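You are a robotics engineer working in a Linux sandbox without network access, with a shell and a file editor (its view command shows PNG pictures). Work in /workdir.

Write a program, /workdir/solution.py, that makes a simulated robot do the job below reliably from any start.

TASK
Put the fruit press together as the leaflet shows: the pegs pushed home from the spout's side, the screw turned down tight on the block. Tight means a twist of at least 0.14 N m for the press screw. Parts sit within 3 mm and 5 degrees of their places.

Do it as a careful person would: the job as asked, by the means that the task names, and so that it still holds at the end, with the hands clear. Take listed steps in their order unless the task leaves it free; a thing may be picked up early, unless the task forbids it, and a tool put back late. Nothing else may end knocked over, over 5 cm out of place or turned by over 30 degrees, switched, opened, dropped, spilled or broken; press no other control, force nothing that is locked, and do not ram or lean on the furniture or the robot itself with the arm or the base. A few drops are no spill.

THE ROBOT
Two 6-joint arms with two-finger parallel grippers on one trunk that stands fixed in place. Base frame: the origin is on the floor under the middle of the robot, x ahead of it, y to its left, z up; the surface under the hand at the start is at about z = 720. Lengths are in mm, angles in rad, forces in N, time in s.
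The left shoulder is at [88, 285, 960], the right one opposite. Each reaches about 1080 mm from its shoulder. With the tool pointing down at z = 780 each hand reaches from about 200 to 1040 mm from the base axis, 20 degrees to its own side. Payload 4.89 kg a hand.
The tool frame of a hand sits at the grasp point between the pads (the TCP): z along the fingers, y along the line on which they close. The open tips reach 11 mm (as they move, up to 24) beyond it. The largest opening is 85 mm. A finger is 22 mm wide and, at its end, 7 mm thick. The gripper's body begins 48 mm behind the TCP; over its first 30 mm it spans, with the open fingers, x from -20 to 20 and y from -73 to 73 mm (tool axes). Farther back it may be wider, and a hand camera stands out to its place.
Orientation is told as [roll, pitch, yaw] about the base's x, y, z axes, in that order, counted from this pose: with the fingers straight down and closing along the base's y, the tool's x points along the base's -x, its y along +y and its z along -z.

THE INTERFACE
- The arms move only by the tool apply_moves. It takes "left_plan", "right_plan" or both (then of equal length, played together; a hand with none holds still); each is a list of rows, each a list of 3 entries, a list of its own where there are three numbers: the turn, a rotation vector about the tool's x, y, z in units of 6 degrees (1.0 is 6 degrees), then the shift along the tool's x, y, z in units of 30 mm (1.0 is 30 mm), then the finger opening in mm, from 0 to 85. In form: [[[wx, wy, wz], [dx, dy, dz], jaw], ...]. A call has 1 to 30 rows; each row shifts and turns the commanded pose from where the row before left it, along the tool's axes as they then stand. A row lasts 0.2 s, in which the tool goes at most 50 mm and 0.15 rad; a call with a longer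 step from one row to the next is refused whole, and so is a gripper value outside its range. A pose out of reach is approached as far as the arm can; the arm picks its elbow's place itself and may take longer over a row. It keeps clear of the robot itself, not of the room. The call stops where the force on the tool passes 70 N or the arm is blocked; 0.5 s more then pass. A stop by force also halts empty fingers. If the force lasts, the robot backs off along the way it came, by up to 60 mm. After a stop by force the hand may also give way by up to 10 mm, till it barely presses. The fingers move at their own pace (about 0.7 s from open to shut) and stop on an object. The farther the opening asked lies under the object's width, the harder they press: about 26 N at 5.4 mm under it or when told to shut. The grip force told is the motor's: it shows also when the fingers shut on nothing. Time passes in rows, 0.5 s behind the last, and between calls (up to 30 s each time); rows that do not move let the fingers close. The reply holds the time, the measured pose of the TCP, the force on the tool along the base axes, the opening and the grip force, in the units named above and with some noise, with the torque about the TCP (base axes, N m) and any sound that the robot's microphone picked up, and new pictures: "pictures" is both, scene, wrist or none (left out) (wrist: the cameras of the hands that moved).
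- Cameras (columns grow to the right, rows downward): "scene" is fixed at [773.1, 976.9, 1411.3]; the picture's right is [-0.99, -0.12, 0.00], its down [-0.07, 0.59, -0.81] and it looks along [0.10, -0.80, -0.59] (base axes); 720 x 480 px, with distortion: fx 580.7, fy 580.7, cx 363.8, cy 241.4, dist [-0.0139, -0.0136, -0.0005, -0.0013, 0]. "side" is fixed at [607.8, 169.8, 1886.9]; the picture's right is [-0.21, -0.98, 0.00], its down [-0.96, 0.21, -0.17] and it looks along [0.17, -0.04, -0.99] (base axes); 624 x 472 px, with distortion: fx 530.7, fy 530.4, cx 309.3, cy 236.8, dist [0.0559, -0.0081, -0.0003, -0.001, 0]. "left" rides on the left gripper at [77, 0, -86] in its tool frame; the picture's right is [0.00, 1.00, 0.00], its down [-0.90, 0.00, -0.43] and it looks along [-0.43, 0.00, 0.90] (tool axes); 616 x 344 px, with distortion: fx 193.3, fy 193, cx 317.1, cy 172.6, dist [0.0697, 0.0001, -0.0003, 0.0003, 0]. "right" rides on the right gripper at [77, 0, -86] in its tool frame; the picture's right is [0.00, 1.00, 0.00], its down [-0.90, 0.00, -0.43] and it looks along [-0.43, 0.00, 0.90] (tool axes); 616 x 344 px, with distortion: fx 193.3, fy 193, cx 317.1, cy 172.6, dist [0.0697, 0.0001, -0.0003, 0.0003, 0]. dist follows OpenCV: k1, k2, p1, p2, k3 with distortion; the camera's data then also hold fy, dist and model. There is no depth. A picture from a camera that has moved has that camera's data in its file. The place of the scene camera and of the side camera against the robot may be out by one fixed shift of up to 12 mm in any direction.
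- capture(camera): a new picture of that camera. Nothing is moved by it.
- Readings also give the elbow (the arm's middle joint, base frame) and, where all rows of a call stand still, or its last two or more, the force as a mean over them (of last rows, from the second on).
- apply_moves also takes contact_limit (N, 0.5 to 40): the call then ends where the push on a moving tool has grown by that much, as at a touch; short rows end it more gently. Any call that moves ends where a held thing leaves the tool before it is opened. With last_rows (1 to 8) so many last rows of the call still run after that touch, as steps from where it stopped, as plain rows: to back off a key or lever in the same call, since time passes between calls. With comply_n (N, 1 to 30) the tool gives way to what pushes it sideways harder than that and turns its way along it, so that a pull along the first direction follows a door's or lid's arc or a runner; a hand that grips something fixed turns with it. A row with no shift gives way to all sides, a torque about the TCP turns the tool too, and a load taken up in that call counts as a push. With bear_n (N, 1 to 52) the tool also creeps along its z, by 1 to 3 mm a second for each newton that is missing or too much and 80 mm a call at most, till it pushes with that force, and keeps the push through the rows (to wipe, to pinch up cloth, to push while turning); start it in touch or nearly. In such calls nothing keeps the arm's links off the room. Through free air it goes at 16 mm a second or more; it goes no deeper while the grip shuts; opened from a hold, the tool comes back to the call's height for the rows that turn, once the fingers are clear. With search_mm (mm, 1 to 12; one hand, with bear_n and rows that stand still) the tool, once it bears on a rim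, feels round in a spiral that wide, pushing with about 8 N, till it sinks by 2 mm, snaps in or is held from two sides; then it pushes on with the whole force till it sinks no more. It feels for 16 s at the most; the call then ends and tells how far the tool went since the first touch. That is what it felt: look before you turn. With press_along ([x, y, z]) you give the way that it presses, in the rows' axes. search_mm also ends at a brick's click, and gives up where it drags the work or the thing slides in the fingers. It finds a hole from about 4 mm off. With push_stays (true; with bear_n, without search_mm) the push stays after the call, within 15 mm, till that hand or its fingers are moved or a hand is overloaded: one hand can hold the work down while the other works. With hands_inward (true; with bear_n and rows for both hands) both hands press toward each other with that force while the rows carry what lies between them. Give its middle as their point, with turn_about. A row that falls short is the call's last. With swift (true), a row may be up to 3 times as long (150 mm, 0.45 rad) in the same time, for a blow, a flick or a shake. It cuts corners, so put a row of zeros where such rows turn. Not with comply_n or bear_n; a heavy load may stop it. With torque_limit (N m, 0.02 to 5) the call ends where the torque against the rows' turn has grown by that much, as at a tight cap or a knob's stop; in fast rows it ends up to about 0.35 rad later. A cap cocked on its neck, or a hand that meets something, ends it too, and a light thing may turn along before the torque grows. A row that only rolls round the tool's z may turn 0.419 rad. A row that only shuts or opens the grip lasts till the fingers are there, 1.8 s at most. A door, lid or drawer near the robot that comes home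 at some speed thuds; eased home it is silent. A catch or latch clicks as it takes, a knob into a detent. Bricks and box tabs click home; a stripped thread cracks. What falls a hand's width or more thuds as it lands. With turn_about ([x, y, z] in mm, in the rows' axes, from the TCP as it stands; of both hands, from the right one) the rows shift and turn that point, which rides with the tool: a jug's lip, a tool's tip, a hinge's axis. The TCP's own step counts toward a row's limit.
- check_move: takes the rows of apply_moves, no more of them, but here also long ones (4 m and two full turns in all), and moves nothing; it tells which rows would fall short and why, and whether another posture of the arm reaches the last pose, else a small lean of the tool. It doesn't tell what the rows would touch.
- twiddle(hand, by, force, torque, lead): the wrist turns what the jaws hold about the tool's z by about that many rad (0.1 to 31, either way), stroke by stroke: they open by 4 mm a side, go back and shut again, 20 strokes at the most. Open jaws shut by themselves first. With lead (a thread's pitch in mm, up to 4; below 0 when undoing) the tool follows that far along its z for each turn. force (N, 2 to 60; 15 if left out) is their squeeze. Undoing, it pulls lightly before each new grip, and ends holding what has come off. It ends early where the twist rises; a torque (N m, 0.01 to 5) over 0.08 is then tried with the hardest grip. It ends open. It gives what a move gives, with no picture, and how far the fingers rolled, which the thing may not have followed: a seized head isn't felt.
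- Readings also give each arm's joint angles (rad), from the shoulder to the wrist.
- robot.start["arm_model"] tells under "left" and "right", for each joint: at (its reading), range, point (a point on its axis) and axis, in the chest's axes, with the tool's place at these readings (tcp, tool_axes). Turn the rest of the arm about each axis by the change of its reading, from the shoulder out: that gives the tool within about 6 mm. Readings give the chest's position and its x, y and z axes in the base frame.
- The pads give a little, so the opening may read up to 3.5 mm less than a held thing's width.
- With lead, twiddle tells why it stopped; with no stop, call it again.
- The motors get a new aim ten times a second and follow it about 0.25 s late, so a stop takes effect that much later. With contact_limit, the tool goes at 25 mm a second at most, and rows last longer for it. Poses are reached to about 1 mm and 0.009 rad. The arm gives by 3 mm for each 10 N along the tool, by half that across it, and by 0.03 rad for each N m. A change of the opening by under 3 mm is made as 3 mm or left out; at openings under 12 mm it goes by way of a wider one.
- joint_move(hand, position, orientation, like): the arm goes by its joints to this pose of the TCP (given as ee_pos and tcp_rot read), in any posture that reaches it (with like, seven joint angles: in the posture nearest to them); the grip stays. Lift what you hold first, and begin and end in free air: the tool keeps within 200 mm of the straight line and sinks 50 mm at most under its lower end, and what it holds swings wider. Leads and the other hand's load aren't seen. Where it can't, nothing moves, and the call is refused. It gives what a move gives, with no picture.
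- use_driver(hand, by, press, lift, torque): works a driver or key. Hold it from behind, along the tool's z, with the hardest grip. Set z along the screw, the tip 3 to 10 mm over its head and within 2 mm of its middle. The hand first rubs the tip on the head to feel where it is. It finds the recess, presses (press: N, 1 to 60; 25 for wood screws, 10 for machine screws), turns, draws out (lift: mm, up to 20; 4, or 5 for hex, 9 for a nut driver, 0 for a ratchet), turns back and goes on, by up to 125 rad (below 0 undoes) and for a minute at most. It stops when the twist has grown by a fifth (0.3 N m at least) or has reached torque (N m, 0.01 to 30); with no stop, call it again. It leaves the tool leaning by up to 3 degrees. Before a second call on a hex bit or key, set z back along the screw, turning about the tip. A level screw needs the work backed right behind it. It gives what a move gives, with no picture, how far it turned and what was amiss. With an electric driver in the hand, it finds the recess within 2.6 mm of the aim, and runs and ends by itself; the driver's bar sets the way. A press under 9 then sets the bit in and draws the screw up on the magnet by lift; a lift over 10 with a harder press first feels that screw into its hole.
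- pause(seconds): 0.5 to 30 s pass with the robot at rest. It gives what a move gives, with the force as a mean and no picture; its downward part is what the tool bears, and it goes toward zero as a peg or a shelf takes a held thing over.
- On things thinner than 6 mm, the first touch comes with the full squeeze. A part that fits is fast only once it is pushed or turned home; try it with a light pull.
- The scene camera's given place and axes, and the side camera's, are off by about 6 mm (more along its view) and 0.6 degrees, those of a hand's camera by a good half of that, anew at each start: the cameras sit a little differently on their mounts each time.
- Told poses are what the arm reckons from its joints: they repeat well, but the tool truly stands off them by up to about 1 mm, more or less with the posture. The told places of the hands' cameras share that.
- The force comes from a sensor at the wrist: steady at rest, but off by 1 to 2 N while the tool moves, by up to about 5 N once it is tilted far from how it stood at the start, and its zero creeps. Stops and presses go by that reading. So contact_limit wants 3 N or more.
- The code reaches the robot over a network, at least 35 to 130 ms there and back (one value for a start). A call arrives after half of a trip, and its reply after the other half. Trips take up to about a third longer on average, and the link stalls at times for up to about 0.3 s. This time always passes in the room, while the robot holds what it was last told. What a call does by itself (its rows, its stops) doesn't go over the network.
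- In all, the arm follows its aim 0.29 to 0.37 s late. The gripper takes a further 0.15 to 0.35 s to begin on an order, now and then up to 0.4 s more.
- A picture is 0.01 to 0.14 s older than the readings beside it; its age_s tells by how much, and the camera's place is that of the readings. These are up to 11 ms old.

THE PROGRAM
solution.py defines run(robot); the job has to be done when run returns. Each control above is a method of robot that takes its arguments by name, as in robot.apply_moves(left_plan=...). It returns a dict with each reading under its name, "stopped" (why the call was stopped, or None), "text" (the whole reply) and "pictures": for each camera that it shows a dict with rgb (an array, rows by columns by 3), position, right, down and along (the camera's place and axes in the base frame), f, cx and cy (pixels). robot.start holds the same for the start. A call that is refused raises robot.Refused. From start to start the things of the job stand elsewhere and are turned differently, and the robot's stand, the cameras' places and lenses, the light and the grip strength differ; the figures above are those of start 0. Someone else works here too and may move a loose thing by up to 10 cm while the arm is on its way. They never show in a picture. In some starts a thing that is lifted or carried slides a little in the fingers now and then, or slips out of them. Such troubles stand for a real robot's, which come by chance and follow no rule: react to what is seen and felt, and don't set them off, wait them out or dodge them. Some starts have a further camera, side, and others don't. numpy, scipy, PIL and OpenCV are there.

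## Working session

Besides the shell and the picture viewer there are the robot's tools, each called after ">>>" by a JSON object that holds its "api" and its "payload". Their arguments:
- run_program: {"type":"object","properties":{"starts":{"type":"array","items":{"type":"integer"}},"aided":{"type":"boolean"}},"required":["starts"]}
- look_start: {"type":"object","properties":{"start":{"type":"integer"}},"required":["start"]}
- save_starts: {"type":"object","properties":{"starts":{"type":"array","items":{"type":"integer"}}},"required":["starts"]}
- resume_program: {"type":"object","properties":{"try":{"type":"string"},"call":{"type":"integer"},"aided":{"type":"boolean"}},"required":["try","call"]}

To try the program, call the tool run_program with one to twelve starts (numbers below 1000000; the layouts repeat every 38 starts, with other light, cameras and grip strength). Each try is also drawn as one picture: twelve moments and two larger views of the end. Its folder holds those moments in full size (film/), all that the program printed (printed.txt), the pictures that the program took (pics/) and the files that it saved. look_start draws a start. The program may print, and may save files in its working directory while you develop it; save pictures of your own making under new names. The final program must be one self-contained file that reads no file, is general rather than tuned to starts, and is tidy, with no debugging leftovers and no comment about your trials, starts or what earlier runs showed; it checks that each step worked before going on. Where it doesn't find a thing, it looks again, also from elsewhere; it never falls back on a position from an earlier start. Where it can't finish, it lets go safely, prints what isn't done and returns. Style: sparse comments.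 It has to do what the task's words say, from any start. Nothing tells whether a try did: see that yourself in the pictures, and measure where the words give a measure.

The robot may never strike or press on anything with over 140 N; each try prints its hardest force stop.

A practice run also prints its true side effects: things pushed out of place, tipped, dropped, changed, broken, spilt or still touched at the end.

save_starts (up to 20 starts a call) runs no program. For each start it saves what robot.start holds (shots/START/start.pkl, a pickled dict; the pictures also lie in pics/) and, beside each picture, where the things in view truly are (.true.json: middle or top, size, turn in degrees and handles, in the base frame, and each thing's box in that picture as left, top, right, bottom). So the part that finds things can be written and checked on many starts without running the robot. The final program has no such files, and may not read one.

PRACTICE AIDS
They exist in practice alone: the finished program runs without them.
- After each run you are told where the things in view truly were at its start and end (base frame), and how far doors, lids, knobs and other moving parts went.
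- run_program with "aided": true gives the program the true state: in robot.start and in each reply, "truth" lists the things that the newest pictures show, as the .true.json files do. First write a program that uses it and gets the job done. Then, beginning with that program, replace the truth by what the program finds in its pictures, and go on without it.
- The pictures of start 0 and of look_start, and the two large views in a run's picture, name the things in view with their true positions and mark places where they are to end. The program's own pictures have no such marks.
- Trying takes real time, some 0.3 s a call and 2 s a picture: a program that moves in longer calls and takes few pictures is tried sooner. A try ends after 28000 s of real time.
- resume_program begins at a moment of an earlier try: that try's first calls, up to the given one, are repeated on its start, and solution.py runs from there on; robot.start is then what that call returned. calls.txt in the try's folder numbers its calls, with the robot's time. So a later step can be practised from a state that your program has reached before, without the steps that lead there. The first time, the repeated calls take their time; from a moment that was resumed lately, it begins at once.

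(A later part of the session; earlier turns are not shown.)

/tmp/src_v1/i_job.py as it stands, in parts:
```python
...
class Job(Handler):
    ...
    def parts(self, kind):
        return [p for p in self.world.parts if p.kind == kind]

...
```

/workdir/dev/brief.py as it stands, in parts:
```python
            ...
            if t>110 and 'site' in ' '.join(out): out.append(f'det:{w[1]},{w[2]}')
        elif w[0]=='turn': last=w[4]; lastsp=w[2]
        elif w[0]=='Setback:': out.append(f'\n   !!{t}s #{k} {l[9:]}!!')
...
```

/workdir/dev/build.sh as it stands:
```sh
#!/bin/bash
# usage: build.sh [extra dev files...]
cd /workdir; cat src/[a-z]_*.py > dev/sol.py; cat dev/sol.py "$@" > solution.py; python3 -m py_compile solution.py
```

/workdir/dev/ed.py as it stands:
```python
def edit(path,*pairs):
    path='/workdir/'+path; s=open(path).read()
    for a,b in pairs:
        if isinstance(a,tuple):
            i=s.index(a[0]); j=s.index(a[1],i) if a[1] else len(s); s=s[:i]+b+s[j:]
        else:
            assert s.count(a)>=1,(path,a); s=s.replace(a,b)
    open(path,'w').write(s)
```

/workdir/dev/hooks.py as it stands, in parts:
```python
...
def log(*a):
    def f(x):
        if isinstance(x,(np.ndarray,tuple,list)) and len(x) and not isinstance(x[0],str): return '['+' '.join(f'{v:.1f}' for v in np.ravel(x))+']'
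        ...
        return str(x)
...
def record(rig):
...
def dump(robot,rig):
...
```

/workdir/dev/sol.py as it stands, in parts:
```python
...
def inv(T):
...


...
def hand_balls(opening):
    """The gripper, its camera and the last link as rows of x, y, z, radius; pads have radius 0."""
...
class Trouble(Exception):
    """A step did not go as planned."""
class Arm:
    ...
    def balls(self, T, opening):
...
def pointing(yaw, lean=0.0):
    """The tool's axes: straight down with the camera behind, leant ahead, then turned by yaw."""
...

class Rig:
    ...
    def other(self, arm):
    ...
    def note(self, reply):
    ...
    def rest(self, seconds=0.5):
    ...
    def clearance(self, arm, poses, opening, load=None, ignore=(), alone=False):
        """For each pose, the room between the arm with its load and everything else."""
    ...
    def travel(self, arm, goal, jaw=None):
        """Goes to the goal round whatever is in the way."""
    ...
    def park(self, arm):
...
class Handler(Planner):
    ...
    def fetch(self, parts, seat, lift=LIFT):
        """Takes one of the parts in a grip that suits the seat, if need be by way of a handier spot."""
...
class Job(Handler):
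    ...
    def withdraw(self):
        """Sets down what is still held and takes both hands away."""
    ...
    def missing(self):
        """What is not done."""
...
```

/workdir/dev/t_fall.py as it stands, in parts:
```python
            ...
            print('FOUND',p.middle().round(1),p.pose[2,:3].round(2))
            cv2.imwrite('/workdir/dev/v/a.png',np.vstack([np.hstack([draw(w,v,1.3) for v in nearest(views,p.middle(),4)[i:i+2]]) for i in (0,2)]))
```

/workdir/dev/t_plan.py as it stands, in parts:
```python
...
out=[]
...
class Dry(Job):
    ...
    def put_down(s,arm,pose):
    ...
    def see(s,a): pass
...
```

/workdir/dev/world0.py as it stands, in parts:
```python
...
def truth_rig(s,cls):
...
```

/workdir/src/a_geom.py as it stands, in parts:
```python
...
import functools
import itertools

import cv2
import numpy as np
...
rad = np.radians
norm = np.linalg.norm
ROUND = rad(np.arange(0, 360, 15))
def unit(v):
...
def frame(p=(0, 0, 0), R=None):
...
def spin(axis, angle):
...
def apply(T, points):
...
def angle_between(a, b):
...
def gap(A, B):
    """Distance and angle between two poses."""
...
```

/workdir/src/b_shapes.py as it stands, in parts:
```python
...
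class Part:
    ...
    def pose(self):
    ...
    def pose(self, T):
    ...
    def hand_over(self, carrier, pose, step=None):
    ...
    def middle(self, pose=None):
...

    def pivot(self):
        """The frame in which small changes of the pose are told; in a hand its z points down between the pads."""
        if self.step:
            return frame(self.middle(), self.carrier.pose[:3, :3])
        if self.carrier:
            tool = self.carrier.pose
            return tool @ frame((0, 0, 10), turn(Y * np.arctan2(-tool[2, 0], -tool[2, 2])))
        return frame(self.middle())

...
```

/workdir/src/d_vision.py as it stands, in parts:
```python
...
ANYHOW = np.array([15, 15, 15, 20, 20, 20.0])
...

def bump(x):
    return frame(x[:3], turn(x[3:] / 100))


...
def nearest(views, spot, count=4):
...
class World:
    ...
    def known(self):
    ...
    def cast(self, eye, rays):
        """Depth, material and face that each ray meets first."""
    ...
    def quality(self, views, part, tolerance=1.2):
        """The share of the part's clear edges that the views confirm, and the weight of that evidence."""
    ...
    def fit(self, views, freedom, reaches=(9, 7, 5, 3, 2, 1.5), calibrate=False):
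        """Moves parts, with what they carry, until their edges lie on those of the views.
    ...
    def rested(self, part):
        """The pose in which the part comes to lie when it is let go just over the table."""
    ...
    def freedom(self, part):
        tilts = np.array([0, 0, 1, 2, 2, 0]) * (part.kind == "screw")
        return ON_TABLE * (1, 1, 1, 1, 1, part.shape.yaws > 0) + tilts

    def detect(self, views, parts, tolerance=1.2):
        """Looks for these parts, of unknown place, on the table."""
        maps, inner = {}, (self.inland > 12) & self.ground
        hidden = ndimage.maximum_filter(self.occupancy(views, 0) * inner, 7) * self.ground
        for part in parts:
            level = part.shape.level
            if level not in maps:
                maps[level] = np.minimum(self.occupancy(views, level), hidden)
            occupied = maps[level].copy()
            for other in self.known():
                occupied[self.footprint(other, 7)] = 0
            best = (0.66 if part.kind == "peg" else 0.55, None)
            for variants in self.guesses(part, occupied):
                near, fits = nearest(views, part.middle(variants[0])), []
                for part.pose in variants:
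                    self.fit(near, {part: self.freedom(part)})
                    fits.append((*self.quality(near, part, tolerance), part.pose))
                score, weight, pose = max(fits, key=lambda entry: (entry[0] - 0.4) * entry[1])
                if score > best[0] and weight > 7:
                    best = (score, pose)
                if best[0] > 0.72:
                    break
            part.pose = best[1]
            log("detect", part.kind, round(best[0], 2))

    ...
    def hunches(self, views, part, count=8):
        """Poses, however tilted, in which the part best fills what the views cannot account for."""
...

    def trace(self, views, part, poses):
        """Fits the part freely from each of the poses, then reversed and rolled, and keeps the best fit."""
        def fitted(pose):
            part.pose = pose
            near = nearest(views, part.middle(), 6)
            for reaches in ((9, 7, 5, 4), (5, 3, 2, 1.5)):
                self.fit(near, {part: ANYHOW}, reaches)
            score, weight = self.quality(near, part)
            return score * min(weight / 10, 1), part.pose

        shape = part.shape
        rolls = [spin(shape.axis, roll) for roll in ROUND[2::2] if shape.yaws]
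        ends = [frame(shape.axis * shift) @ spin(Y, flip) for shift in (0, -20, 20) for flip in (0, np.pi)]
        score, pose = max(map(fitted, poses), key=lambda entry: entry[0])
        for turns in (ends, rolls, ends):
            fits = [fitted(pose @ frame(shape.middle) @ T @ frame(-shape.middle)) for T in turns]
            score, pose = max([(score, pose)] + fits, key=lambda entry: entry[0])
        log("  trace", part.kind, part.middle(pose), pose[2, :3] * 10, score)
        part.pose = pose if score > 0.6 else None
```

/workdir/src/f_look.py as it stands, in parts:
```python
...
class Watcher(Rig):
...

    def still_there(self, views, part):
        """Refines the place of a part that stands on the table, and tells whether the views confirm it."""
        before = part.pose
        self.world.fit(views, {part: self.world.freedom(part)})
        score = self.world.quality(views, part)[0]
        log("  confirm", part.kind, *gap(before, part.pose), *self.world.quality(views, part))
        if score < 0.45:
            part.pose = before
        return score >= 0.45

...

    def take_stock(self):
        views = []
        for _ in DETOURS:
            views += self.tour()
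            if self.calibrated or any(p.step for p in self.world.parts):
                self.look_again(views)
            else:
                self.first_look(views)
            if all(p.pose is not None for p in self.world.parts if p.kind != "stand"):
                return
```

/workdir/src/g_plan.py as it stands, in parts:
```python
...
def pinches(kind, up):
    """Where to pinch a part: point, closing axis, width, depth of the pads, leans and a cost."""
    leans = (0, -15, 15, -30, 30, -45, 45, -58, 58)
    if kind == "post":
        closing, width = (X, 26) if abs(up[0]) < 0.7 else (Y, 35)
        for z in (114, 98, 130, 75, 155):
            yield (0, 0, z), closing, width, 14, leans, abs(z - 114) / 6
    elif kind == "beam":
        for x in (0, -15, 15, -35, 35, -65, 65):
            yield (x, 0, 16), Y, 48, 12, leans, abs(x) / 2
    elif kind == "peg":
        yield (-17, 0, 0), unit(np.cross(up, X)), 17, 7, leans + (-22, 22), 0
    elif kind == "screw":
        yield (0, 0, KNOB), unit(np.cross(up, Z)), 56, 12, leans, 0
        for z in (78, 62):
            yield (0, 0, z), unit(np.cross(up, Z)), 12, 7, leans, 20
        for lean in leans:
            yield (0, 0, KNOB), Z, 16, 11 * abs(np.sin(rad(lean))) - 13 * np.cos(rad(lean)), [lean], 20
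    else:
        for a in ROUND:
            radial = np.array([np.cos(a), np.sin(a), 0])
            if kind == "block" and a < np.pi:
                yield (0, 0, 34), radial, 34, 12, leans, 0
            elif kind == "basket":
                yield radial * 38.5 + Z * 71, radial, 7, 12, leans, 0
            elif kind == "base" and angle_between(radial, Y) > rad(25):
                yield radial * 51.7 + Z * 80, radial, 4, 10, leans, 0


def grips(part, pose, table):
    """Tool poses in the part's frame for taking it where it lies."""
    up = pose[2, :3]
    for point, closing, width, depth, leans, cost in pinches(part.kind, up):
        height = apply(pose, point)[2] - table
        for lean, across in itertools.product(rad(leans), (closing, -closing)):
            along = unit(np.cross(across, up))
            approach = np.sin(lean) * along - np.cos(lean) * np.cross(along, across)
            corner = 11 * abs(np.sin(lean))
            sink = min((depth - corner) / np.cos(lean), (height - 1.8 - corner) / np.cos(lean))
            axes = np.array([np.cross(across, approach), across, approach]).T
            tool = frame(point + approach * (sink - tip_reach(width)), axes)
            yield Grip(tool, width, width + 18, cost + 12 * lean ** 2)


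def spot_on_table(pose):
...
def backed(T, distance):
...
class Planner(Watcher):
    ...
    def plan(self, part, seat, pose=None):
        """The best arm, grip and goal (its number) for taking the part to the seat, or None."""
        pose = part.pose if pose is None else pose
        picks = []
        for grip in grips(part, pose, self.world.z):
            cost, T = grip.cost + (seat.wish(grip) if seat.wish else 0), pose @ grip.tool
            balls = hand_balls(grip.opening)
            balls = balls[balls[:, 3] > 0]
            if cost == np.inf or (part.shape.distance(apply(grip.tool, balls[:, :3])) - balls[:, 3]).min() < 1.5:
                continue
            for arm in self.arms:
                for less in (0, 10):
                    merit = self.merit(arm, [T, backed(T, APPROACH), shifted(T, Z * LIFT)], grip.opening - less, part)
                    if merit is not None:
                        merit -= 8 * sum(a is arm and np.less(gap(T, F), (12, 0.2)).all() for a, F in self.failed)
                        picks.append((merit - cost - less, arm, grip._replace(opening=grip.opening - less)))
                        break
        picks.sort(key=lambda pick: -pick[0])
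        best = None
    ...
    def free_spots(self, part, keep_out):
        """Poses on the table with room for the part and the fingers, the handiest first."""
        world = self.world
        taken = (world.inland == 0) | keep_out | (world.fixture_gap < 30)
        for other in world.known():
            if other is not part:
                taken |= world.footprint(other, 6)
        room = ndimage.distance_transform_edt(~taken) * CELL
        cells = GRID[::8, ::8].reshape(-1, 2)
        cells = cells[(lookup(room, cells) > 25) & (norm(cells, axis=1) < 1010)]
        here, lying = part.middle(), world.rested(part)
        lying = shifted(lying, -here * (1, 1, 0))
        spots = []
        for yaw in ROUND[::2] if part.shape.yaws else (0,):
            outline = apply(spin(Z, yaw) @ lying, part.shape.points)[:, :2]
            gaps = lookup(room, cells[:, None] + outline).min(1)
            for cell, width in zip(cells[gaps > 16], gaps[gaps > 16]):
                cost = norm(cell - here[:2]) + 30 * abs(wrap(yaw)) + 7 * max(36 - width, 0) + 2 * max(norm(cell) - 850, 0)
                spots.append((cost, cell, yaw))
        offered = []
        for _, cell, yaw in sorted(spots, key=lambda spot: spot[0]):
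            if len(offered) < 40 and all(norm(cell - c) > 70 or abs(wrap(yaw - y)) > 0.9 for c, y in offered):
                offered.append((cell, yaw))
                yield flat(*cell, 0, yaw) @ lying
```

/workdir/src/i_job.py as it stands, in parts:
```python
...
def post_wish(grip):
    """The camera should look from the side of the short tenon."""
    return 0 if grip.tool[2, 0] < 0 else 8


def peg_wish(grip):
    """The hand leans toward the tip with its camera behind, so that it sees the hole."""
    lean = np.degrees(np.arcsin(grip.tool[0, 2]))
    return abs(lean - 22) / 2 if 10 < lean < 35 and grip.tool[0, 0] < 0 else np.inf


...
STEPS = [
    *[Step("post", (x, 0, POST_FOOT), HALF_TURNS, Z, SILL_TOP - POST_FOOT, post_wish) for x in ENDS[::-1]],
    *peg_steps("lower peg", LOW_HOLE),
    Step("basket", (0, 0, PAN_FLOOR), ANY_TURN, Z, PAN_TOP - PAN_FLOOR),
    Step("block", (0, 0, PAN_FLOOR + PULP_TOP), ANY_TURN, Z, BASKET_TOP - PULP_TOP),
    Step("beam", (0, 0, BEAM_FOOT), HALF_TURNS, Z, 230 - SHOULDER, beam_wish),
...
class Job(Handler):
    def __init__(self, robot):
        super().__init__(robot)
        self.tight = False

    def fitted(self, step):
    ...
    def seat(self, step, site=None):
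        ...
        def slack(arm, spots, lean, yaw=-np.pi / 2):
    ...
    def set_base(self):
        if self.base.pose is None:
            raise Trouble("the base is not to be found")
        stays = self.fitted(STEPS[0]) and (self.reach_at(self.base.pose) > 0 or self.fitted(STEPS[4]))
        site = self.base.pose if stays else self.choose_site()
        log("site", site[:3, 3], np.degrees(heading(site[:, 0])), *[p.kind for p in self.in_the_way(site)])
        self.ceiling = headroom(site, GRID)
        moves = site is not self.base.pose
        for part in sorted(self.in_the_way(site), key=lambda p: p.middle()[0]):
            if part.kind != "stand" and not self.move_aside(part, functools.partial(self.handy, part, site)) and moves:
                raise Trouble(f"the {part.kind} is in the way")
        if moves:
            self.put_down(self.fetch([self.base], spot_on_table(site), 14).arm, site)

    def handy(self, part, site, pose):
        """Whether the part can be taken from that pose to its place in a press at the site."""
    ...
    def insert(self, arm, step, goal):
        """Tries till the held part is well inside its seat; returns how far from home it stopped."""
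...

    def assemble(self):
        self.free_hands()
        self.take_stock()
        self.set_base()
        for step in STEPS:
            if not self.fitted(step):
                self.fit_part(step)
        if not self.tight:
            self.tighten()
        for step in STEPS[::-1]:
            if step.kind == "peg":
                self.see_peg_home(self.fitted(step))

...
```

```bash
cd /workdir && python3 - <<'EOF'
import sys; sys.path.insert(0,'/workdir/dev')
from ed import edit
edit('src/d_vision.py',
(("    def trace(self, views, part, poses):",None),
'''    def trace(self, views, part, poses):
        """Fits the part freely from each of the poses, then reversed and rolled, and keeps the best fit."""
        def fitted(pose, free=True):
            part.pose = pose
            near = nearest(views, part.middle(), 6)
            for reaches in ((9, 7, 5, 4), (5, 3, 2, 1.5)):
                self.fit(near, {part: ANYHOW if free else self.freedom(part)}, reaches)
            score, weight = self.quality(near, part)
            return score * min(weight / 10, 1) + 0.05 * (not free), part.pose

        shape, by_score = part.shape, operator.itemgetter(0)
        rolls = [spin(shape.axis, roll) for roll in ROUND[2::2] if shape.yaws]
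        ends = [frame(shape.axis * shift) @ spin(Y, flip) for shift in (0, -20, 20) for flip in (0, np.pi)]
        best = max(map(fitted, poses), key=by_score)
        for turns in (ends, rolls, ends):
            best = max([best] + [fitted(best[1] @ frame(shape.middle) @ T @ frame(-shape.middle)) for T in turns], key=by_score)
        part.pose = best[1]
        score, part.pose = max(best, fitted(self.rested(part), False), key=by_score)
        log("  trace", part.kind, part.middle(), part.pose[2, :3] * 10, score)
        if score < CONVINCING[part.kind] + 0.05:
            part.pose = None
'''),
("best = (0.66 if part.kind == \"peg\" else 0.55, None)","best = (CONVINCING[part.kind], None)"),
("\n\ndef bump(x):","# The share of its edges by which a part counts as found.\nCONVINCING = collections.defaultdict(lambda: 0.55, peg=0.66)\n\n\ndef bump(x):"),
("(1, 1, 1, 1, 1, part.shape.yaws > 0)","(1, 1, 1, 1, 1, part.has_heading())"),
)
edit('src/a_geom.py',("import itertools\n","import itertools\nimport operator\n"))
edit('src/b_shapes.py',("    def pivot(self):",'''    def has_heading(self):
        return self.shape.yaws > 0 or self.pose[2, 2] < 0.97

    def pivot(self):'''))
edit('src/f_look.py',
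(("    def still_there(self","    def take_stock"),
'''    def still_there(self, views, part, least=0.45):
        """Refines the place of a part that stands on the table, and tells whether the views confirm it."""
        before = part.pose
        self.world.fit(views, {part: self.world.freedom(part)})
        confirmed = self.world.quality(views, part)[0] >= least
        log("  confirm", part.kind, *gap(before, part.pose), *self.world.quality(views, part))
        if not confirmed:
            part.pose = before
        return confirmed

    def inspect(self, part):
        """Close views of the place where the part seems to be, from different sides."""
        world, spot, options = self.world, part.middle(), []
        points = apply(part.pose, part.shape.points)
        for arm, yaw, lean in itertools.product(self.arms, ROUND[::2], rad((-5, 20, 45))):
            for distance in np.array([70, 130]) + 0.8 * part.shape.radius:
                T = frame(spot, pointing(yaw, lean)) @ frame((-44, 0, -distance))
                if arm.slack(T) > 6 and self.clearance(arm, [T], 85, alone=True)[0] > 25:
                    eye = (T @ arm.mount)[:3, 3]
                    depth = world.cast(eye, unit(points - eye))[0]
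                    seen = np.mean(depth > norm(points - eye, axis=1) - 12)
                    options.append((seen / (distance + 100) * (1 + (arm.side * spot[1] > 0)), eye - spot, arm, T))
                    break
        chosen, views = [], []
        for _ in range(min(4, len(options))):
            chosen.append(max(options, key=lambda o: o[0] * min([0.9] + [angle_between(o[1], c[1]) for c in chosen])))
        for _, _, arm, T in chosen:
            with contextlib.suppress(Trouble):
                self.park(self.other(arm))
                self.travel(arm, T, 85)
                views.append(self.see(arm))
        return views

    def search(self, views, part):
        """Looks closely for a part that has fallen and may lean on something or lie on its side."""
        poses = self.world.hunches(views, part)[:1] if part.pose is None else [part.pose]
        if poses:
            part.pose = poses[0]
            views += self.inspect(part)
            part.pose = None
            self.world.trace(views, part, poses + self.world.hunches(views, part))

    def look_again(self, views):
        world, site = self.world, self.base.pose
        for part in [p for p in world.known() if not p.carrier]:
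            if not self.still_there(nearest(views, part.middle(), 6), part, 0.45 if part is self.base else 0.6):
                part.pose = None
        for part in [p for p in world.parts if p.pose is None and not p.carrier]:
            world.detect(views, [part])
            if part is self.base:
                if part.pose is None and any(p.step for p in world.parts):
                    part.pose = site
            elif part.pose is None or world.quality(nearest(views, part.middle()), part)[0] < 0.85:
                self.search(views, part)

'''))
edit('src/g_plan.py',
(("    if kind == \"post\":\n        closing","    elif kind == \"beam\""),
'''    if kind == "post":
        for closing, width, tenon in ((X, 26, 16), (Y, 35, 22)):
            for z in (114, 98, 130, 75, 155):
                yield (0, 0, z), closing, width, 14, leans, abs(z - 114) / 6
            for z in (20, 190):
                yield (0, 0, z), closing, tenon, 9, leans, 25
'''),
("""leans + (-22, 22), 0
""","""leans + (-22, 22), 0
        for x in (16, 36):
            yield (x, 0, 0), unit(np.cross(up, X)), 7.6, 6, leans, 20
"""),
("""        height = apply(pose, point)[2] - table
""","""        if abs(closing @ up) > 0.75:
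            continue
        height = apply(pose, point)[2] - table
"""),
("""            balls = balls[balls[:, 3] > 0]
            if cost == np.inf or (part.shape.distance(apply(grip.tool, balls[:, :3])) - balls[:, 3]).min() < 1.5:
                continue
""","""            swept = np.array([apply(backed(grip.tool, back), balls[:, :3]) for back in (0, 12, 24)])
            if cost == np.inf or (part.shape.distance(swept) - balls[:, 3]).min() < 1.5:
                continue
"""),
("ROUND[::2] if part.shape.yaws else (0,)","ROUND[::2] if part.has_heading() else (0,)"),
)
edit('src/i_job.py',
("    return 0 if grip.tool[2, 0] < 0 else 8","    return np.inf if grip.width < 24 else 8 * (grip.tool[2, 0] >= 0)"),
("if 10 < lean < 35 and grip.tool[0, 0] < 0 else","if 10 < lean < 35 and grip.tool[0, 0] < 0 and grip.width > 12 else"),
("        self.tight = False\n","        self.placed = self.tight = False\n"),
("""        stays = self.fitted(STEPS[0]) and (self.reach_at""","""        stays = self.placed and (self.reach_at"""),
("""            self.put_down(self.fetch([self.base], spot_on_table(site), 14).arm, site)
""","""            self.put_down(self.fetch([self.base], spot_on_table(site), 14).arm, site)
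        self.placed = True
"""),
("    def assemble(self):",'''    def look_in_seat(self, step):
        """A part that slipped just over its seat may have fallen into it."""
        goals = self.seat(step).goals
        for part in [p for p in self.world.parts if p.kind == step.kind and not p.carrier]:
            if part.pose is None and step.kind in ("basket", "block"):
                part.pose = goals[0]
                self.world.trace(self.inspect(part), part, goals[:1])
            for goal in goals:
                if part.pose is not None and np.less(gap(goal, part.pose), (3, 0.15)).all():
                    return part.hand_over(self.base, goal, step)

    def assemble(self):'''),
("""        self.take_stock()
        self.set_base()
""","""        self.take_stock()
        if self.placed and self.base.pose is not None and not self.fitted(STEPS[-1]):
            self.look_in_seat(next(step for step in STEPS if not self.fitted(step)))
        self.set_base()
"""),
)
EOF
dev/build.sh dev/hooks.py dev/run1.py; cat dev/t_plan.py dev/world0.py
```

```text
from world0 import *
import os
out=[]
sol.log=lambda *a:None
STAT=collections.defaultdict(lambda:np.zeros(4))
class Dry(Job):
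    def take(s,part,plan,lift=LIFT):
        arm=plan.arm; s.park(s.other(arm))
        s.travel(arm,backed(part.pose@plan.grip.tool,APPROACH),plan.grip.opening)
        arm.held_from=part.pose; s.go(arm,part.pose@plan.grip.tool); part.hand_over(arm,part.pose); arm.held=part
        s.go(arm,shifted(arm.pose,Z*lift)); arm.width=arm.jaw=arm.held_width=plan.grip.width
        lean=np.degrees(np.arccos(min(1,-arm.pose[2,2])))
        out.append(f'{part.kind[:4]}:{arm.name[0]}{plan.score:.0f}/{lean:.0f}')
    def go(s,arm,T): arm.pose=arm.aim=T
    def play(s,plans,**o):
        for a,p in plans.items():
            if a.held:
                L=a.held; M=np.array([L.middle(T@L.local) for T in [a.pose]+p]); H=np.array([apply(T@L.local,L.shape.points)[:,2].min()-720 for T in p]); ds=norm(np.diff(M,axis=0),axis=1)
                STAT[L.kind]+=(ds.sum(),(ds*H).sum(),ds[H>120].sum(),ds[lookup(s.world.inland,M[1:])<30].sum())
        for a,p in plans.items(): s.go(a,p[-1]); a.width=a.jaw if not a.held else a.width; s.rows+=len(p)
    def drop(s,arm,pose):
        part=arm.held; s.go(arm,pose@inv(part.local)); arm.held=None; part.hand_over(None,pose); s.go(arm,backed(arm.pose,35))
    def put_down(s,arm,pose):
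        s.travel(arm,shifted(pose,Z*20)@inv(arm.held.local)); s.drop(arm,pose); out.append('(down)')
    def look_at_load(s,arm,*a): pass
    def sight_press(s,v): pass
    def see(s,a): pass
    def misfit(s,arm,p): return 0,1
    def push(s,arm,home,*a): s.go(arm,home); return 0
    def insert(s,arm,step,goal):
        s.line_up(arm,step,goal,0); s.goal=s.seat(step).goals[goal]; return 20
    def let_go(s,arm): s.drop(arm,s.goal)
    def take_stock(s): pass
    def tighten(s):
        arm = max(s.arms, key=lambda a: a.slack(s.base.pose @ frame((0, 0, 355), pointing(-np.pi / 2))))
        s.park(s.other(arm)); s.travel(arm,s.base.pose @ frame((0, 0, 355), pointing(-np.pi / 2)),72); s.tight=True
if __name__=='__main__':
  for n in map(int,sys.argv[1:]):
    rig,free,lf=truth_rig(n,Dry); out.clear(); rig.rows=0; t=time.process_time()
    try:
        rig.assemble()
        for a in rig.arms: rig.park(a)
        res='OK'
    except Trouble as e: res='FAIL '+str(e)
    o=' '.join(out).replace(' (down)','*')
    print(n,res,[p.kind for p in free] or '',np.round([*rig.base.pose[:2,3],np.degrees(heading(rig.base.pose[:,0]))]).astype(int),f'{time.process_time()-t:.0f}s',rig.rows,len(o.split()),o if os.environ.get('V') or res!='OK' else ' '.join(x for x in o.split() if '*' in x or int(x.split(':')[1][1:].split('/')[0])<22),flush=True)
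  for k,v in STAT.items(): print(k,'len',round(v[0]/(len(sys.argv)-1)),'mean h',round(v[1]/v[0]),'len>120',round(v[2]/(len(sys.argv)-1)),'edge',round(v[3]/(len(sys.argv)-1)))
from off import *
def truth_rig(s,cls):
    rig=cls(FakeRobot(load(s))); w=rig.world
    T=truth(s); free=list(w.parts)
    for t in T:
        k,P=truth_pose(t)
        if k:
            c=[p for p in free if p.kind==k]
            if c: c[0].pose=P; free.remove(c[0])
    st=[t for t in T if t['name']=='screw block'][0]
    yaw=rad(-45 if s%38==13 else 0); d=np.array([np.cos(yaw),np.sin(yaw)]); n=np.array([-d[1],d[0]])
    rel=GRID-np.array(st['centre'][:2])
    w.ground=((rel@d>-170)&(rel@d<500)&(rel@n>-280)&(rel@n<960) if s%38==13 else (GRID[...,0]>570)&(GRID[...,0]<1250)&(abs(GRID[...,1]-60)<600))
    w.inland=ndimage.distance_transform_edt(w.ground)*CELL; w.table=w.ground
    lf=[t for t in T if 'leaf' in t['name']]
    return rig,free,lf
```

```bash
cd /workdir && cat > dev/run3.py <<'EOF'
KINDS,TIMES,LAST=KINDS_,TIMES_,LAST_
class Done(Exception): pass
class Butter(Job):
    """Recovery test: lets parts fall somewhere on their way."""
    def __init__(s,robot):
        super().__init__(robot); s.rng=np.random.default_rng(int(abs(robot.start['left_ee_pos'][0]*10))); s.dropped=[]; s.armed=False
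    def insert(s,arm,step,goal):
        if step.name in KINDS and s.dropped.count(step)<TIMES: s.dropped.append(step); s.armed=True
        return super().insert(arm,step,goal)
    def fit_part(s,step):
        if STEPS.index(step)>LAST: raise Done
        super().fit_part(step)
    def play(s,plans,**o):
        arm,poses=next(iter(plans.items()))
        if s.armed and arm.held and len(poses)>4:
            s.armed=False; k=int(len(poses)*s.rng.uniform(0.45,0.99)); L=arm.held
            a=max(k-6,0)
            if a:
                st=super().play({arm:poses[:a]})
                if st: return st
            rows=arm.rows(poses[a:k+3],0)
            for r in rows[max(k-a-2,0):]: r[2]=min(arm.width+14,85)
            s.note(s.robot.apply_moves(pictures='none',**{arm.name+'_plan':rows})); arm.aim=arm.pose; s.rest(1.0)
            log('draw-DROP',L.kind,apply(inv(s.base.pose),L.middle(poses[k]@L.local)).round())
            arm.held=None; L.hand_over(None,None)
            raise Trouble('dropped')
        return super().play(plans,**o)
def run(robot):
    rig=Butter(robot); record(rig); seen=[]
    try:
        for _ in range(20):
            try: rig.assemble(); break
            except (Trouble,robot.Refused) as e:
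                print('Setback:',e); seen.append(str(e))
                if seen[-2:]==[str(e)]*2 and str(e)!='dropped' and 'slipped' not in str(e): break
            except Done: print('Not further'); break
        rig.withdraw(); print("Not done: " + ", ".join(rig.missing()) if rig.missing() else "The press is put together.")
    finally: dump(robot,rig)
EOF
cat > dev/drop.sh <<'EOF'
#!/bin/bash
cd /workdir; sed "1s/.*/KINDS,TIMES,LAST=$1/" dev/run3.py > /tmp/run3.py; dev/build.sh dev/hooks.py /tmp/run3.py
EOF
chmod +x dev/drop.sh
python3 - <<'EOF'
import sys; sys.path.insert(0,'/workdir/dev')
from ed import edit
edit('dev/brief.py',("        elif w[0]=='turn':","        elif w[0]=='trace': out.append(f'TR#{k}:'+' '.join(w[1:]))\n        elif w[0]=='turn':"))
EOF
cd dev; export OMP_NUM_THREADS=1; (python3 t_plan.py 0 3 6 9 12 13 15 > /tmp/p1.txt 2>&1 & python3 t_plan.py 18 21 24 27 30 33 36 > /tmp/p2.txt 2>&1; wait); cat /tmp/p1.txt /tmp/p2.txt | grep -v " len "
```

```text
0 OK  [705 -20  60] 19s 1083 14 peg:l40/0* peg:l41/0* bask:r48/0* base:l45/0*
3 OK  [ 705 -100   60] 18s 985 13 peg:r41/0* bloc:r48/0* base:l47/15*
6 OK  [705 -60  60] 20s 1190 15 peg:r41/0* bloc:r48/0* peg:l41/0* base:l46/0* scre:r46/15*
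9 FAIL there is no way to take the basket  [819 128  81] 8s 259 4 post:l45/15 post:l44/15 peg:l35/22 peg:r35/22
12 OK  [780  60  90] 16s 857 12 post:l41/15* base:l48/0*
13 OK  [ 750 -100  105] 23s 1278 16 peg:l41/0* peg:l33/0* base:r48/0* post:l44/15* post:l28/0* beam:l-4/45*
15 OK  [825 100  75] 16s 843 12 post:l41/0* base:l48/0*
18 OK  [780 -40  90] 16s 845 12 peg:l41/0* base:l48/0*
21 OK  [ 705 -120   60] 22s 1158 16 bloc:r48/0* peg:l40/0* peg:l36/0* peg:l41/0* base:r44/15* scre:r20/10*
24 OK  [705  60  60] 18s 1084 15 peg:l41/0* peg:l41/0* peg:r41/0* base:l46/0* peg:r37/0*
27 OK  [810  80  75] 17s 961 12 post:l44/0* base:l45/0*
30 OK  [ 720 -100   60] 18s 1059 16 peg:r41/0* peg:l35/15* peg:l41/0* base:r46/0* peg:r40/0* scre:r28/10*
33 OK  [705 120  60] 17s 997 15 peg:l41/0* peg:l41/0* peg:l41/0* base:l48/0* peg:r24/0*
36 OK  [810 140  90] 16s 846 12 post:l46/0* base:l47/0*
```

```bash
cd /workdir/dev; export OMP_NUM_THREADS=1; cat > /tmp/d.py <<'EOF'
import sys; sys.path.insert(0,'/workdir/dev')
from t_plan import *
rig,free,lf=truth_rig(9,Dry)
for p in rig.world.known():
    if p.kind=='peg' and p is not rig.world.parts[-1]: continue
    res=collections.defaultdict(list)
    for g in grips(p,p.pose,720):
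        b=hand_balls(g.opening); old=(p.shape.distance(apply(g.tool,b[b[:,3]>0,:3]))-b[b[:,3]>0,3]).min()
        new=(p.shape.distance(np.array([apply(backed(g.tool,k),b[:,:3]) for k in (0,12,24)]))-b[:,3]).min()
        if old>=1.5 and new<1.5: res[(g.width,round(np.degrees(np.arccos(min(1,-(p.pose@g.tool)[2,2])))))].append(round(new,1))
    print(p.kind,p.middle().round(),{k:(len(v),min(v)) for k,v in res.items()})
EOF
python3 /tmp/d.py; git -C /workdir status 2>/dev/null | head -1; diff <(cat /tmp/src_v3/g_plan.py) ../src/g_plan.py | head -5
```

```text
base [818. 128. 764.] {}
beam [804. 556. 739.] {}
post [742. 343. 738.] {}
post [765. 430. 738.] {}
basket [1027.   -7.  760.] {(7, 45): (96, np.float64(0.5))}
stand [ 740. -190.  740.] {}
block [ 849. -175.  743.] {}
screw [ 741. -320.  737.] {}
peg [640.  34. 728.] {}
9d8
< ROUND = np.arange(0, 2 * np.pi - 0.01, rad(15))
17,19c16,20
<         closing, width = (X, 26) if abs(up[0]) < 0.7 else (Y, 35)
<         for z in (114, 98, 130, 75, 155):
```

```bash
cd /workdir && python3 - <<'EOF'
import sys; sys.path.insert(0,'/workdir/dev')
from ed import edit
edit('src/g_plan.py',("(part.shape.distance(swept) - balls[:, 3]).min() < 1.5:","(part.shape.distance(swept) < balls[:, 3] * 1.15).any():"))
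EOF
dev/drop.sh "('basket','block','beam','upper peg','screw'),1,99"; cd dev; export OMP_NUM_THREADS=1; python3 t_plan.py 9 13| grep -v " len "
```

```text
9 OK  [819 128  81] 14s 798 10 
13 OK  [ 750 -100  105] 29s 1278 16 peg:l41/0* peg:l33/0* base:r48/0* post:l44/15* post:l28/0* beam:l-4/45*
```

>>> {"api": "run_program", "payload": {"starts": [105,106,107,108,109,110,111,112], "aided": true}}

```text
start 105: the program ran to its end; ended at 1286 s after 618 calls; force stops 0; side effects: fp peg on the floor; fp plate on the floor; picture: runs/018_start105/film.png
truly, at the start (base frame, mm): press base middle [865.0, 63.0, 764.0], turned -92.0 degrees; press post middle [816.0, 236.0, 738.0], turned -95.0 degrees; press post middle [793.0, 331.0, 738.0], turned -84.0 degrees; press peg middle [714.0, 146.0, 728.0], turned -120.0 degrees; press peg middle [684.0, 71.0, 728.0], turned -84.0 degrees; press peg middle [707.0, 2.0, 728.0], turned -92.0 degrees; press peg middle [711.0, -34.0, 728.0], turned -87.0 degrees; slatted basket middle [939.0, -334.0, 760.0], turned 128.0 degrees; pressing block middle [685.0, -118.0, 743.0], turned 158.0 degrees; press beam middle [792.0, 505.0, 739.0], turned 74.0 degrees; press screw middle [818.0, -148.0, 737.0], turned 98.0 degrees; screw block middle [790.0, -290.0, 740.0], turned -90.0 degrees
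truly, at the end (base frame, mm): press base middle [824.0, 119.0, 764.0], turned -75.0 degrees; press post middle [802.0, 208.0, 853.0], turned -74.0 degrees; press post middle [849.0, 30.0, 853.0], turned -75.0 degrees; press peg middle [836.0, 27.0, 755.0], turned -75.0 degrees; press peg middle [789.0, 205.0, 755.0], turned -76.0 degrees; press peg middle [691.0, -373.0, 729.0], turned 119.0 degrees; press peg middle [223.0, 87.0, 9.0], turned 30.0 degrees; slatted basket middle [825.0, 119.0, 827.0], turned 160.0 degrees; pressing block middle [639.0, -591.0, 25.0], turned -35.0 degrees; press beam middle [792.0, 505.0, 739.0], turned 74.0 degrees; press screw middle [822.0, -151.0, 737.0], turned 94.0 degrees
.........................................................................................................................................................................................................................................................................................................................................................................................................................................................................................................................................................................................................................................................................................................................................................................................................................................................................................................................................................................................................................................................................................................................................................................................................................................................................................................................................................................................................................................................................................................................................................................................................................................................................................................................................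..........................................................................................................................................................................................................................................................................................................................................................................................................................................................................................................................................................................................................................................................................................................................................................................................................................................................

start 106: the program ran to its end; ended at 703 s after 420 calls; force stops 0; side effects: none; picture: runs/018_start106/film.png
truly, at the start (base frame, mm): press base middle [882.0, -138.0, 764.0], turned 96.0 degrees; press post middle [774.0, 112.0, 738.0], turned -92.0 degrees; press post middle [803.0, 229.0, 738.0], turned -71.0 degrees; press peg middle [711.0, 63.0, 728.0], turned -102.0 degrees; press peg middle [633.0, 9.0, 728.0], turned -75.0 degrees; press peg middle [729.0, -37.0, 728.0], turned -93.0 degrees; press peg middle [698.0, -134.0, 728.0], turned -90.0 degrees; slatted basket middle [963.0, -373.0, 760.0], turned 51.0 degrees; pressing block middle [712.0, -304.0, 743.0], turned -21.0 degrees; press beam middle [793.0, 350.0, 739.0], turned 13.0 degrees; press screw middle [726.0, -443.0, 737.0], turned 107.0 degrees; screw block middle [782.0, -430.0, 740.0], turned -56.0 degrees
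truly, at the end (base frame, mm): press base middle [720.0, -99.0, 764.0], turned -120.0 degrees; press post middle [675.0, -180.0, 853.0], turned -120.0 degrees; press post middle [767.0, -20.0, 853.0], turned -120.0 degrees; press peg middle [756.0, -13.0, 755.0], turned -120.0 degrees; press peg middle [664.0, -173.0, 755.0], turned -120.0 degrees; press peg middle [635.0, 207.0, 729.0], turned -153.0 degrees; press peg middle [803.0, -296.0, 729.0], turned -151.0 degrees; slatted basket middle [721.0, -99.0, 827.0], turned 80.0 degrees; pressing block middle [1013.0, -261.0, 745.0], turned -108.0 degrees; press beam middle [793.0, 350.0, 739.0], turned 13.0 degrees; press screw middle [726.0, -443.0, 737.0], turned 107.0 degrees; screw block middle [782.0, -430.0, 740.0], turned -56.0 degrees
......................................................................................................................................................................................................................................................................................................................................................................................................................................................................................................................................................................................................................................................................................................................................................................................................................................................................................................................................................................................................................................................................................................................................................................................................................................................................................................................................................................................................................................................................................................................................................................................................................................................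.............................................................................................................................................................................................................................................................................................................................................................................................................................................................................................................................................................................................................................................................................................................................................................................................................................................................................................................................................

start 107: the program ran to its end; ended at 1193 s after 579 calls; force stops 0; side effects: fp basket on the floor; picture: runs/018_start107/film.png
truly, at the start (base frame, mm): press base middle [935.0, -62.0, 764.0], turned -105.0 degrees; press post middle [786.0, 135.0, 738.0], turned -88.0 degrees; press post middle [900.0, 204.0, 738.0], turned -92.0 degrees; press peg middle [760.0, 44.0, 728.0], turned -76.0 degrees; press peg middle [702.0, -26.0, 728.0], turned -87.0 degrees; press peg middle [693.0, -80.0, 728.0], turned -65.0 degrees; press peg middle [725.0, -145.0, 728.0], turned -86.0 degrees; slatted basket middle [951.0, -321.0, 760.0], turned 103.0 degrees; pressing block middle [673.0, -259.0, 743.0], turned -160.0 degrees; press beam middle [807.0, 383.0, 739.0], turned 156.0 degrees; press screw middle [789.0, -338.0, 737.0], turned 176.0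 degrees; screw block middle [794.0, -285.0, 740.0], turned -80.0 degrees
truly, at the end (base frame, mm): press base middle [734.0, 179.0, 764.0], turned -90.0 degrees; press post middle [734.0, 86.0, 853.0], turned -91.0 degrees; press post middle [735.0, 270.0, 853.0], turned -90.0 degrees; press peg middle [804.0, -57.0, 729.0], turned -47.0 degrees; press peg middle [722.0, 270.0, 755.0], turned -91.0 degrees; press peg middle [693.0, -80.0, 728.0], turned -65.0 degrees; press peg middle [720.0, 87.0, 755.0], turned -90.0 degrees; slatted basket middle [82.0, 439.0, 43.0], turned 0.0 degrees; pressing block middle [673.0, -259.0, 743.0], turned -160.0 degrees; press beam middle [807.0, 383.0, 739.0], turned 156.0 degrees; press screw middle [789.0, -338.0, 737.0], turned 176.0 degrees
............................................................................................................................................................................................................................................................................................................................................................................................................................................................................................................................................................................................................................................................................................................................................................................................................................................................................................................................................................................................................................................................................................................................................................................................................................................................................................................................................................................................................................................................................................................................................................................................................................................................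.......................................................................................................................................................................................................................................................................................................................................................................................................................................................................................................................................................................................................................................................................................................................................................................................................................................................................................................................................

start 108: the program ran to its end; ended at 1420 s after 726 calls; force stops 0; side effects: none; picture: runs/018_start108/film.png
truly, at the start (base frame, mm): press base middle [884.0, -71.0, 764.0], turned 89.0 degrees; press post middle [783.0, 130.0, 738.0], turned -89.0 degrees; press post middle [791.0, 197.0, 738.0], turned -89.0 degrees; press peg middle [703.0, 83.0, 728.0], turned -91.0 degrees; press peg middle [686.0, -39.0, 728.0], turned -90.0 degrees; press peg middle [736.0, 13.0, 728.0], turned -102.0 degrees; press peg middle [709.0, -141.0, 728.0], turned -95.0 degrees; slatted basket middle [867.0, -292.0, 760.0], turned 93.0 degrees; pressing block middle [689.0, -217.0, 743.0], turned -157.0 degrees; press beam middle [884.0, 388.0, 739.0], turned 96.0 degrees; press screw middle [684.0, -379.0, 737.0], turned -141.0 degrees; screw block middle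 [790.0, -390.0, 740.0], turned -90.0 degrees
truly, at the end (base frame, mm): press base middle [793.0, 182.0, 764.0], turned -79.0 degrees; press post middle [776.0, 272.0, 853.0], turned -78.0 degrees; press post middle [813.0, 92.0, 853.0], turned -78.0 degrees; press peg middle [631.0, 61.0, 729.0], turned 174.0 degrees; press peg middle [763.0, 269.0, 755.0], turned -79.0 degrees; press peg middle [804.0, -56.0, 729.0], turned -72.0 degrees; press peg middle [799.0, 89.0, 755.0], turned -79.0 degrees; slatted basket middle [794.0, 182.0, 827.0], turned 150.0 degrees; pressing block middle [795.0, 183.0, 865.0], turned -128.0 degrees; press beam middle [877.0, 376.0, 739.0], turned 126.0 degrees; press screw middle [684.0, -379.0, 737.0], turned -141.0 degrees
.....................................................................................................................................................................................................................................................................................................................................................................................................................................................................................................................................................................................................................................................................................................................................................................................................................................................................................................................................................................................................................................................................................................................................................................................................................................................................................................................................................................................................................................................................................................................................................................................................................................................................................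..............................................................................................................................................................................................................................................................................................................................................................................................................................................................................................................................................................................................................................................................................................................................................................................................................................................................................................................

start 109: the program ran to its end; ended at 908 s after 476 calls; force stops 0; side effects: fp basket on the floor; picture: runs/018_start109/film.png
truly, at the start (base frame, mm): press base middle [882.0, 174.0, 764.0], turned -95.0 degrees; press post middle [836.0, 355.0, 738.0], turned -94.0 degrees; press post middle [784.0, 405.0, 738.0], turned -90.0 degrees; press peg middle [724.0, 257.0, 728.0], turned -89.0 degrees; press peg middle [726.0, 169.0, 728.0], turned -109.0 degrees; press peg middle [705.0, 101.0, 728.0], turned -89.0 degrees; press peg middle [794.0, 8.0, 728.0], turned -87.0 degrees; slatted basket middle [777.0, -78.0, 760.0], turned -155.0 degrees; pressing block middle [648.0, -120.0, 743.0], turned -29.0 degrees; press beam middle [851.0, 522.0, 739.0], turned 22.0 degrees; press screw middle [989.0, -105.0, 737.0], turned 82.0 degrees; screw block middle [790.0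, -190.0, 740.0], turned -90.0 degrees
truly, at the end (base frame, mm): press base middle [809.0, 139.0, 764.0], turned -120.0 degrees; press post middle [764.0, 59.0, 853.0], turned -120.0 degrees; press post middle [856.0, 218.0, 853.0], turned -120.0 degrees; press peg middle [752.0, 66.0, 755.0], turned -120.0 degrees; press peg middle [659.0, 158.0, 729.0], turned 160.0 degrees; press peg middle [844.0, 226.0, 755.0], turned -121.0 degrees; press peg middle [876.0, -56.0, 729.0], turned -178.0 degrees; slatted basket middle [174.0, 548.0, 43.0], turned 143.0 degrees; pressing block middle [648.0, -120.0, 743.0], turned -29.0 degrees; press beam middle [851.0, 522.0, 739.0], turned 22.0 degrees; press screw middle [989.0, -105.0, 737.0], turned 82.0 degrees
.........................................................................................................................................................................................................................................................................................................................................................................................................................................................................................................................................................................................................................................................................................................................................................................................................................................................................................................................................................................................................................................................................................................................................................................................................................................................................................................................................................................................................................................................................................................................................................................................................................................................................................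..........................................................................................................................................................................................................................................................................................................................................................................................................................................................................................................................................................................................................................................................................................................................................................................................................................................................................................................

start 110: the program ran to its end; ended at 537 s after 307 calls; force stops 0; side effects: none; picture: runs/018_start110/film.png
truly, at the start (base frame, mm): press base middle [833.0, 45.0, 764.0], turned -89.0 degrees; press post middle [722.0, 257.0, 738.0], turned -87.0 degrees; press post middle [840.0, 341.0, 738.0], turned -85.0 degrees; press peg middle [636.0, 167.0, 728.0], turned -91.0 degrees; press peg middle [637.0, 108.0, 728.0], turned -90.0 degrees; press peg middle [652.0, 30.0, 728.0], turned -70.0 degrees; press peg middle [633.0, -47.0, 728.0], turned -93.0 degrees; slatted basket middle [805.0, -158.0, 760.0], turned 122.0 degrees; pressing block middle [662.0, -149.0, 743.0], turned -174.0 degrees; press beam middle [841.0, 466.0, 739.0], turned 155.0 degrees; press screw middle [850.0, -346.0, 737.0], turned -137.0 degrees; screw block middle [740.0, -290.0, 740.0], turned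 -90.0 degrees
truly, at the end (base frame, mm): 
............................................................................................................................................................................................................................................................................................................................................................................................................................................................................................................................................................................................................................................................................................................................................................................................................................................................................................................................................................................................................................................................................................................................................................................................................................................................................................................................................................................................................................................................................................................................................................................................................................................................................................................................................................................................................................................................................................................................................................................................................................................................................................................................................................................................................................................................................................................................................................................................................................................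.......................................................................................................................................................

start 111: the program ran to its end; ended at 1122 s after 580 calls; force stops 0; side effects: fp peg on the floor; picture: runs/018_start111/film.png
truly, at the start (base frame, mm): press base middle [855.0, 14.0, 764.0], turned -93.0 degrees; press post middle [913.0, 200.0, 738.0], turned -92.0 degrees; press post middle [877.0, 261.0, 738.0], turned -98.0 degrees; press peg middle [683.0, 88.0, 728.0], turned -63.0 degrees; press peg middle [693.0, 18.0, 728.0], turned -105.0 degrees; press peg middle [710.0, -28.0, 728.0], turned -92.0 degrees; press peg middle [806.0, -160.0, 728.0], turned -84.0 degrees; slatted basket middle [1021.0, -143.0, 760.0], turned -13.0 degrees; pressing block middle [679.0, -291.0, 743.0], turned 171.0 degrees; press beam middle [808.0, 373.0, 739.0], turned 168.0 degrees; press screw middle [663.0, -184.0, 736.0], turned -150.0 degrees; screw block middle [790.0, -340.0, 740.0], turned -90.0 degrees
truly, at the end (base frame, mm): press base middle [823.0, 140.0, 764.0], turned -90.0 degrees; press post middle [824.0, 48.0, 853.0], turned -90.0 degrees; press post middle [824.0, 232.0, 853.0], turned -91.0 degrees; press peg middle [273.0, -83.0, 9.0], turned -90.0 degrees; press peg middle [811.0, 233.0, 754.0], turned -91.0 degrees; press peg middle [810.0, 47.0, 755.0], turned -90.0 degrees; press peg middle [806.0, -160.0, 728.0], turned -84.0 degrees; slatted basket middle [822.0, 137.0, 827.0], turned 2.0 degrees; pressing block middle [823.0, 139.0, 865.0], turned -162.0 degrees; press beam middle [695.0, 172.0, 747.0], turned -70.0 degrees; press screw middle [663.0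, -184.0, 736.0], turned -150.0 degrees
........................................................................................................................................................................................................................................................................................................................................................................................................................................................................................................................................................................................................................................................................................................................................................................................................................................................................................................................................................................................................................................................................................................................................................................................................................................................................................................................................................................................................................................................................................................................................................................................................................................................................................................................................................................................................................................................................................................................................................................................................................................................................................................................................................................................................................................................................................................................................................................................................................................................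...........................................................................................................................................

start 112: the program ran to its end; ended at 1127 s after 617 calls; force stops 0; side effects: fp plate on the floor; picture: runs/018_start112/film.png
truly, at the start (base frame, mm): press base middle [860.0, 65.0, 764.0], turned -174.0 degrees; press post middle [807.0, 215.0, 738.0], turned -104.0 degrees; press post middle [749.0, 345.0, 738.0], turned -91.0 degrees; press peg middle [634.0, 153.0, 728.0], turned -98.0 degrees; press peg middle [662.0, 93.0, 728.0], turned -108.0 degrees; press peg middle [645.0, 20.0, 728.0], turned -109.0 degrees; press peg middle [751.0, -59.0, 728.0], turned -93.0 degrees; slatted basket middle [876.0, -181.0, 760.0], turned 86.0 degrees; pressing block middle [732.0, -156.0, 743.0], turned 160.0 degrees; press beam middle [895.0, 491.0, 739.0], turned -41.0 degrees; press screw middle [752.0, -402.0, 737.0], turned -105.0 degrees; screw block middle [740.0, -290.0, 740.0], turned -90.0 degrees
truly, at the end (base frame, mm): press base middle [808.0, 139.0, 764.0], turned -90.0 degrees; press post middle [810.0, 47.0, 853.0], turned -90.0 degrees; press post middle [810.0, 231.0, 853.0], turned 90.0 degrees; press peg middle [625.0, 182.0, 729.0], turned -106.0 degrees; press peg middle [621.0, 37.0, 729.0], turned 18.0 degrees; press peg middle [796.0, 231.0, 754.0], turned -89.0 degrees; press peg middle [796.0, 47.0, 755.0], turned -90.0 degrees; slatted basket middle [810.0, 139.0, 827.0], turned 171.0 degrees; pressing block middle [487.0, 172.0, 23.0], turned 169.0 degrees; press beam middle [895.0, 491.0, 739.0], turned -41.0 degrees; press screw middle [752.0, -402.0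, 737.0], turned -105.0 degrees
................................................................................................................................................................................................................................................................................................................................................................................................................................................................................................................................................................................................................................................................................................................................................................................................................................................................................................................................................................................................................................................................................................................................................................................................................................................................................................................................................................................................................................................................................................................................................................................................................................................................................................................................................................................................................................................................................................................................................................................................................................................................................................................................................................................................................................................................................................................................................................................................................................................................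...................................................................................................................................
```

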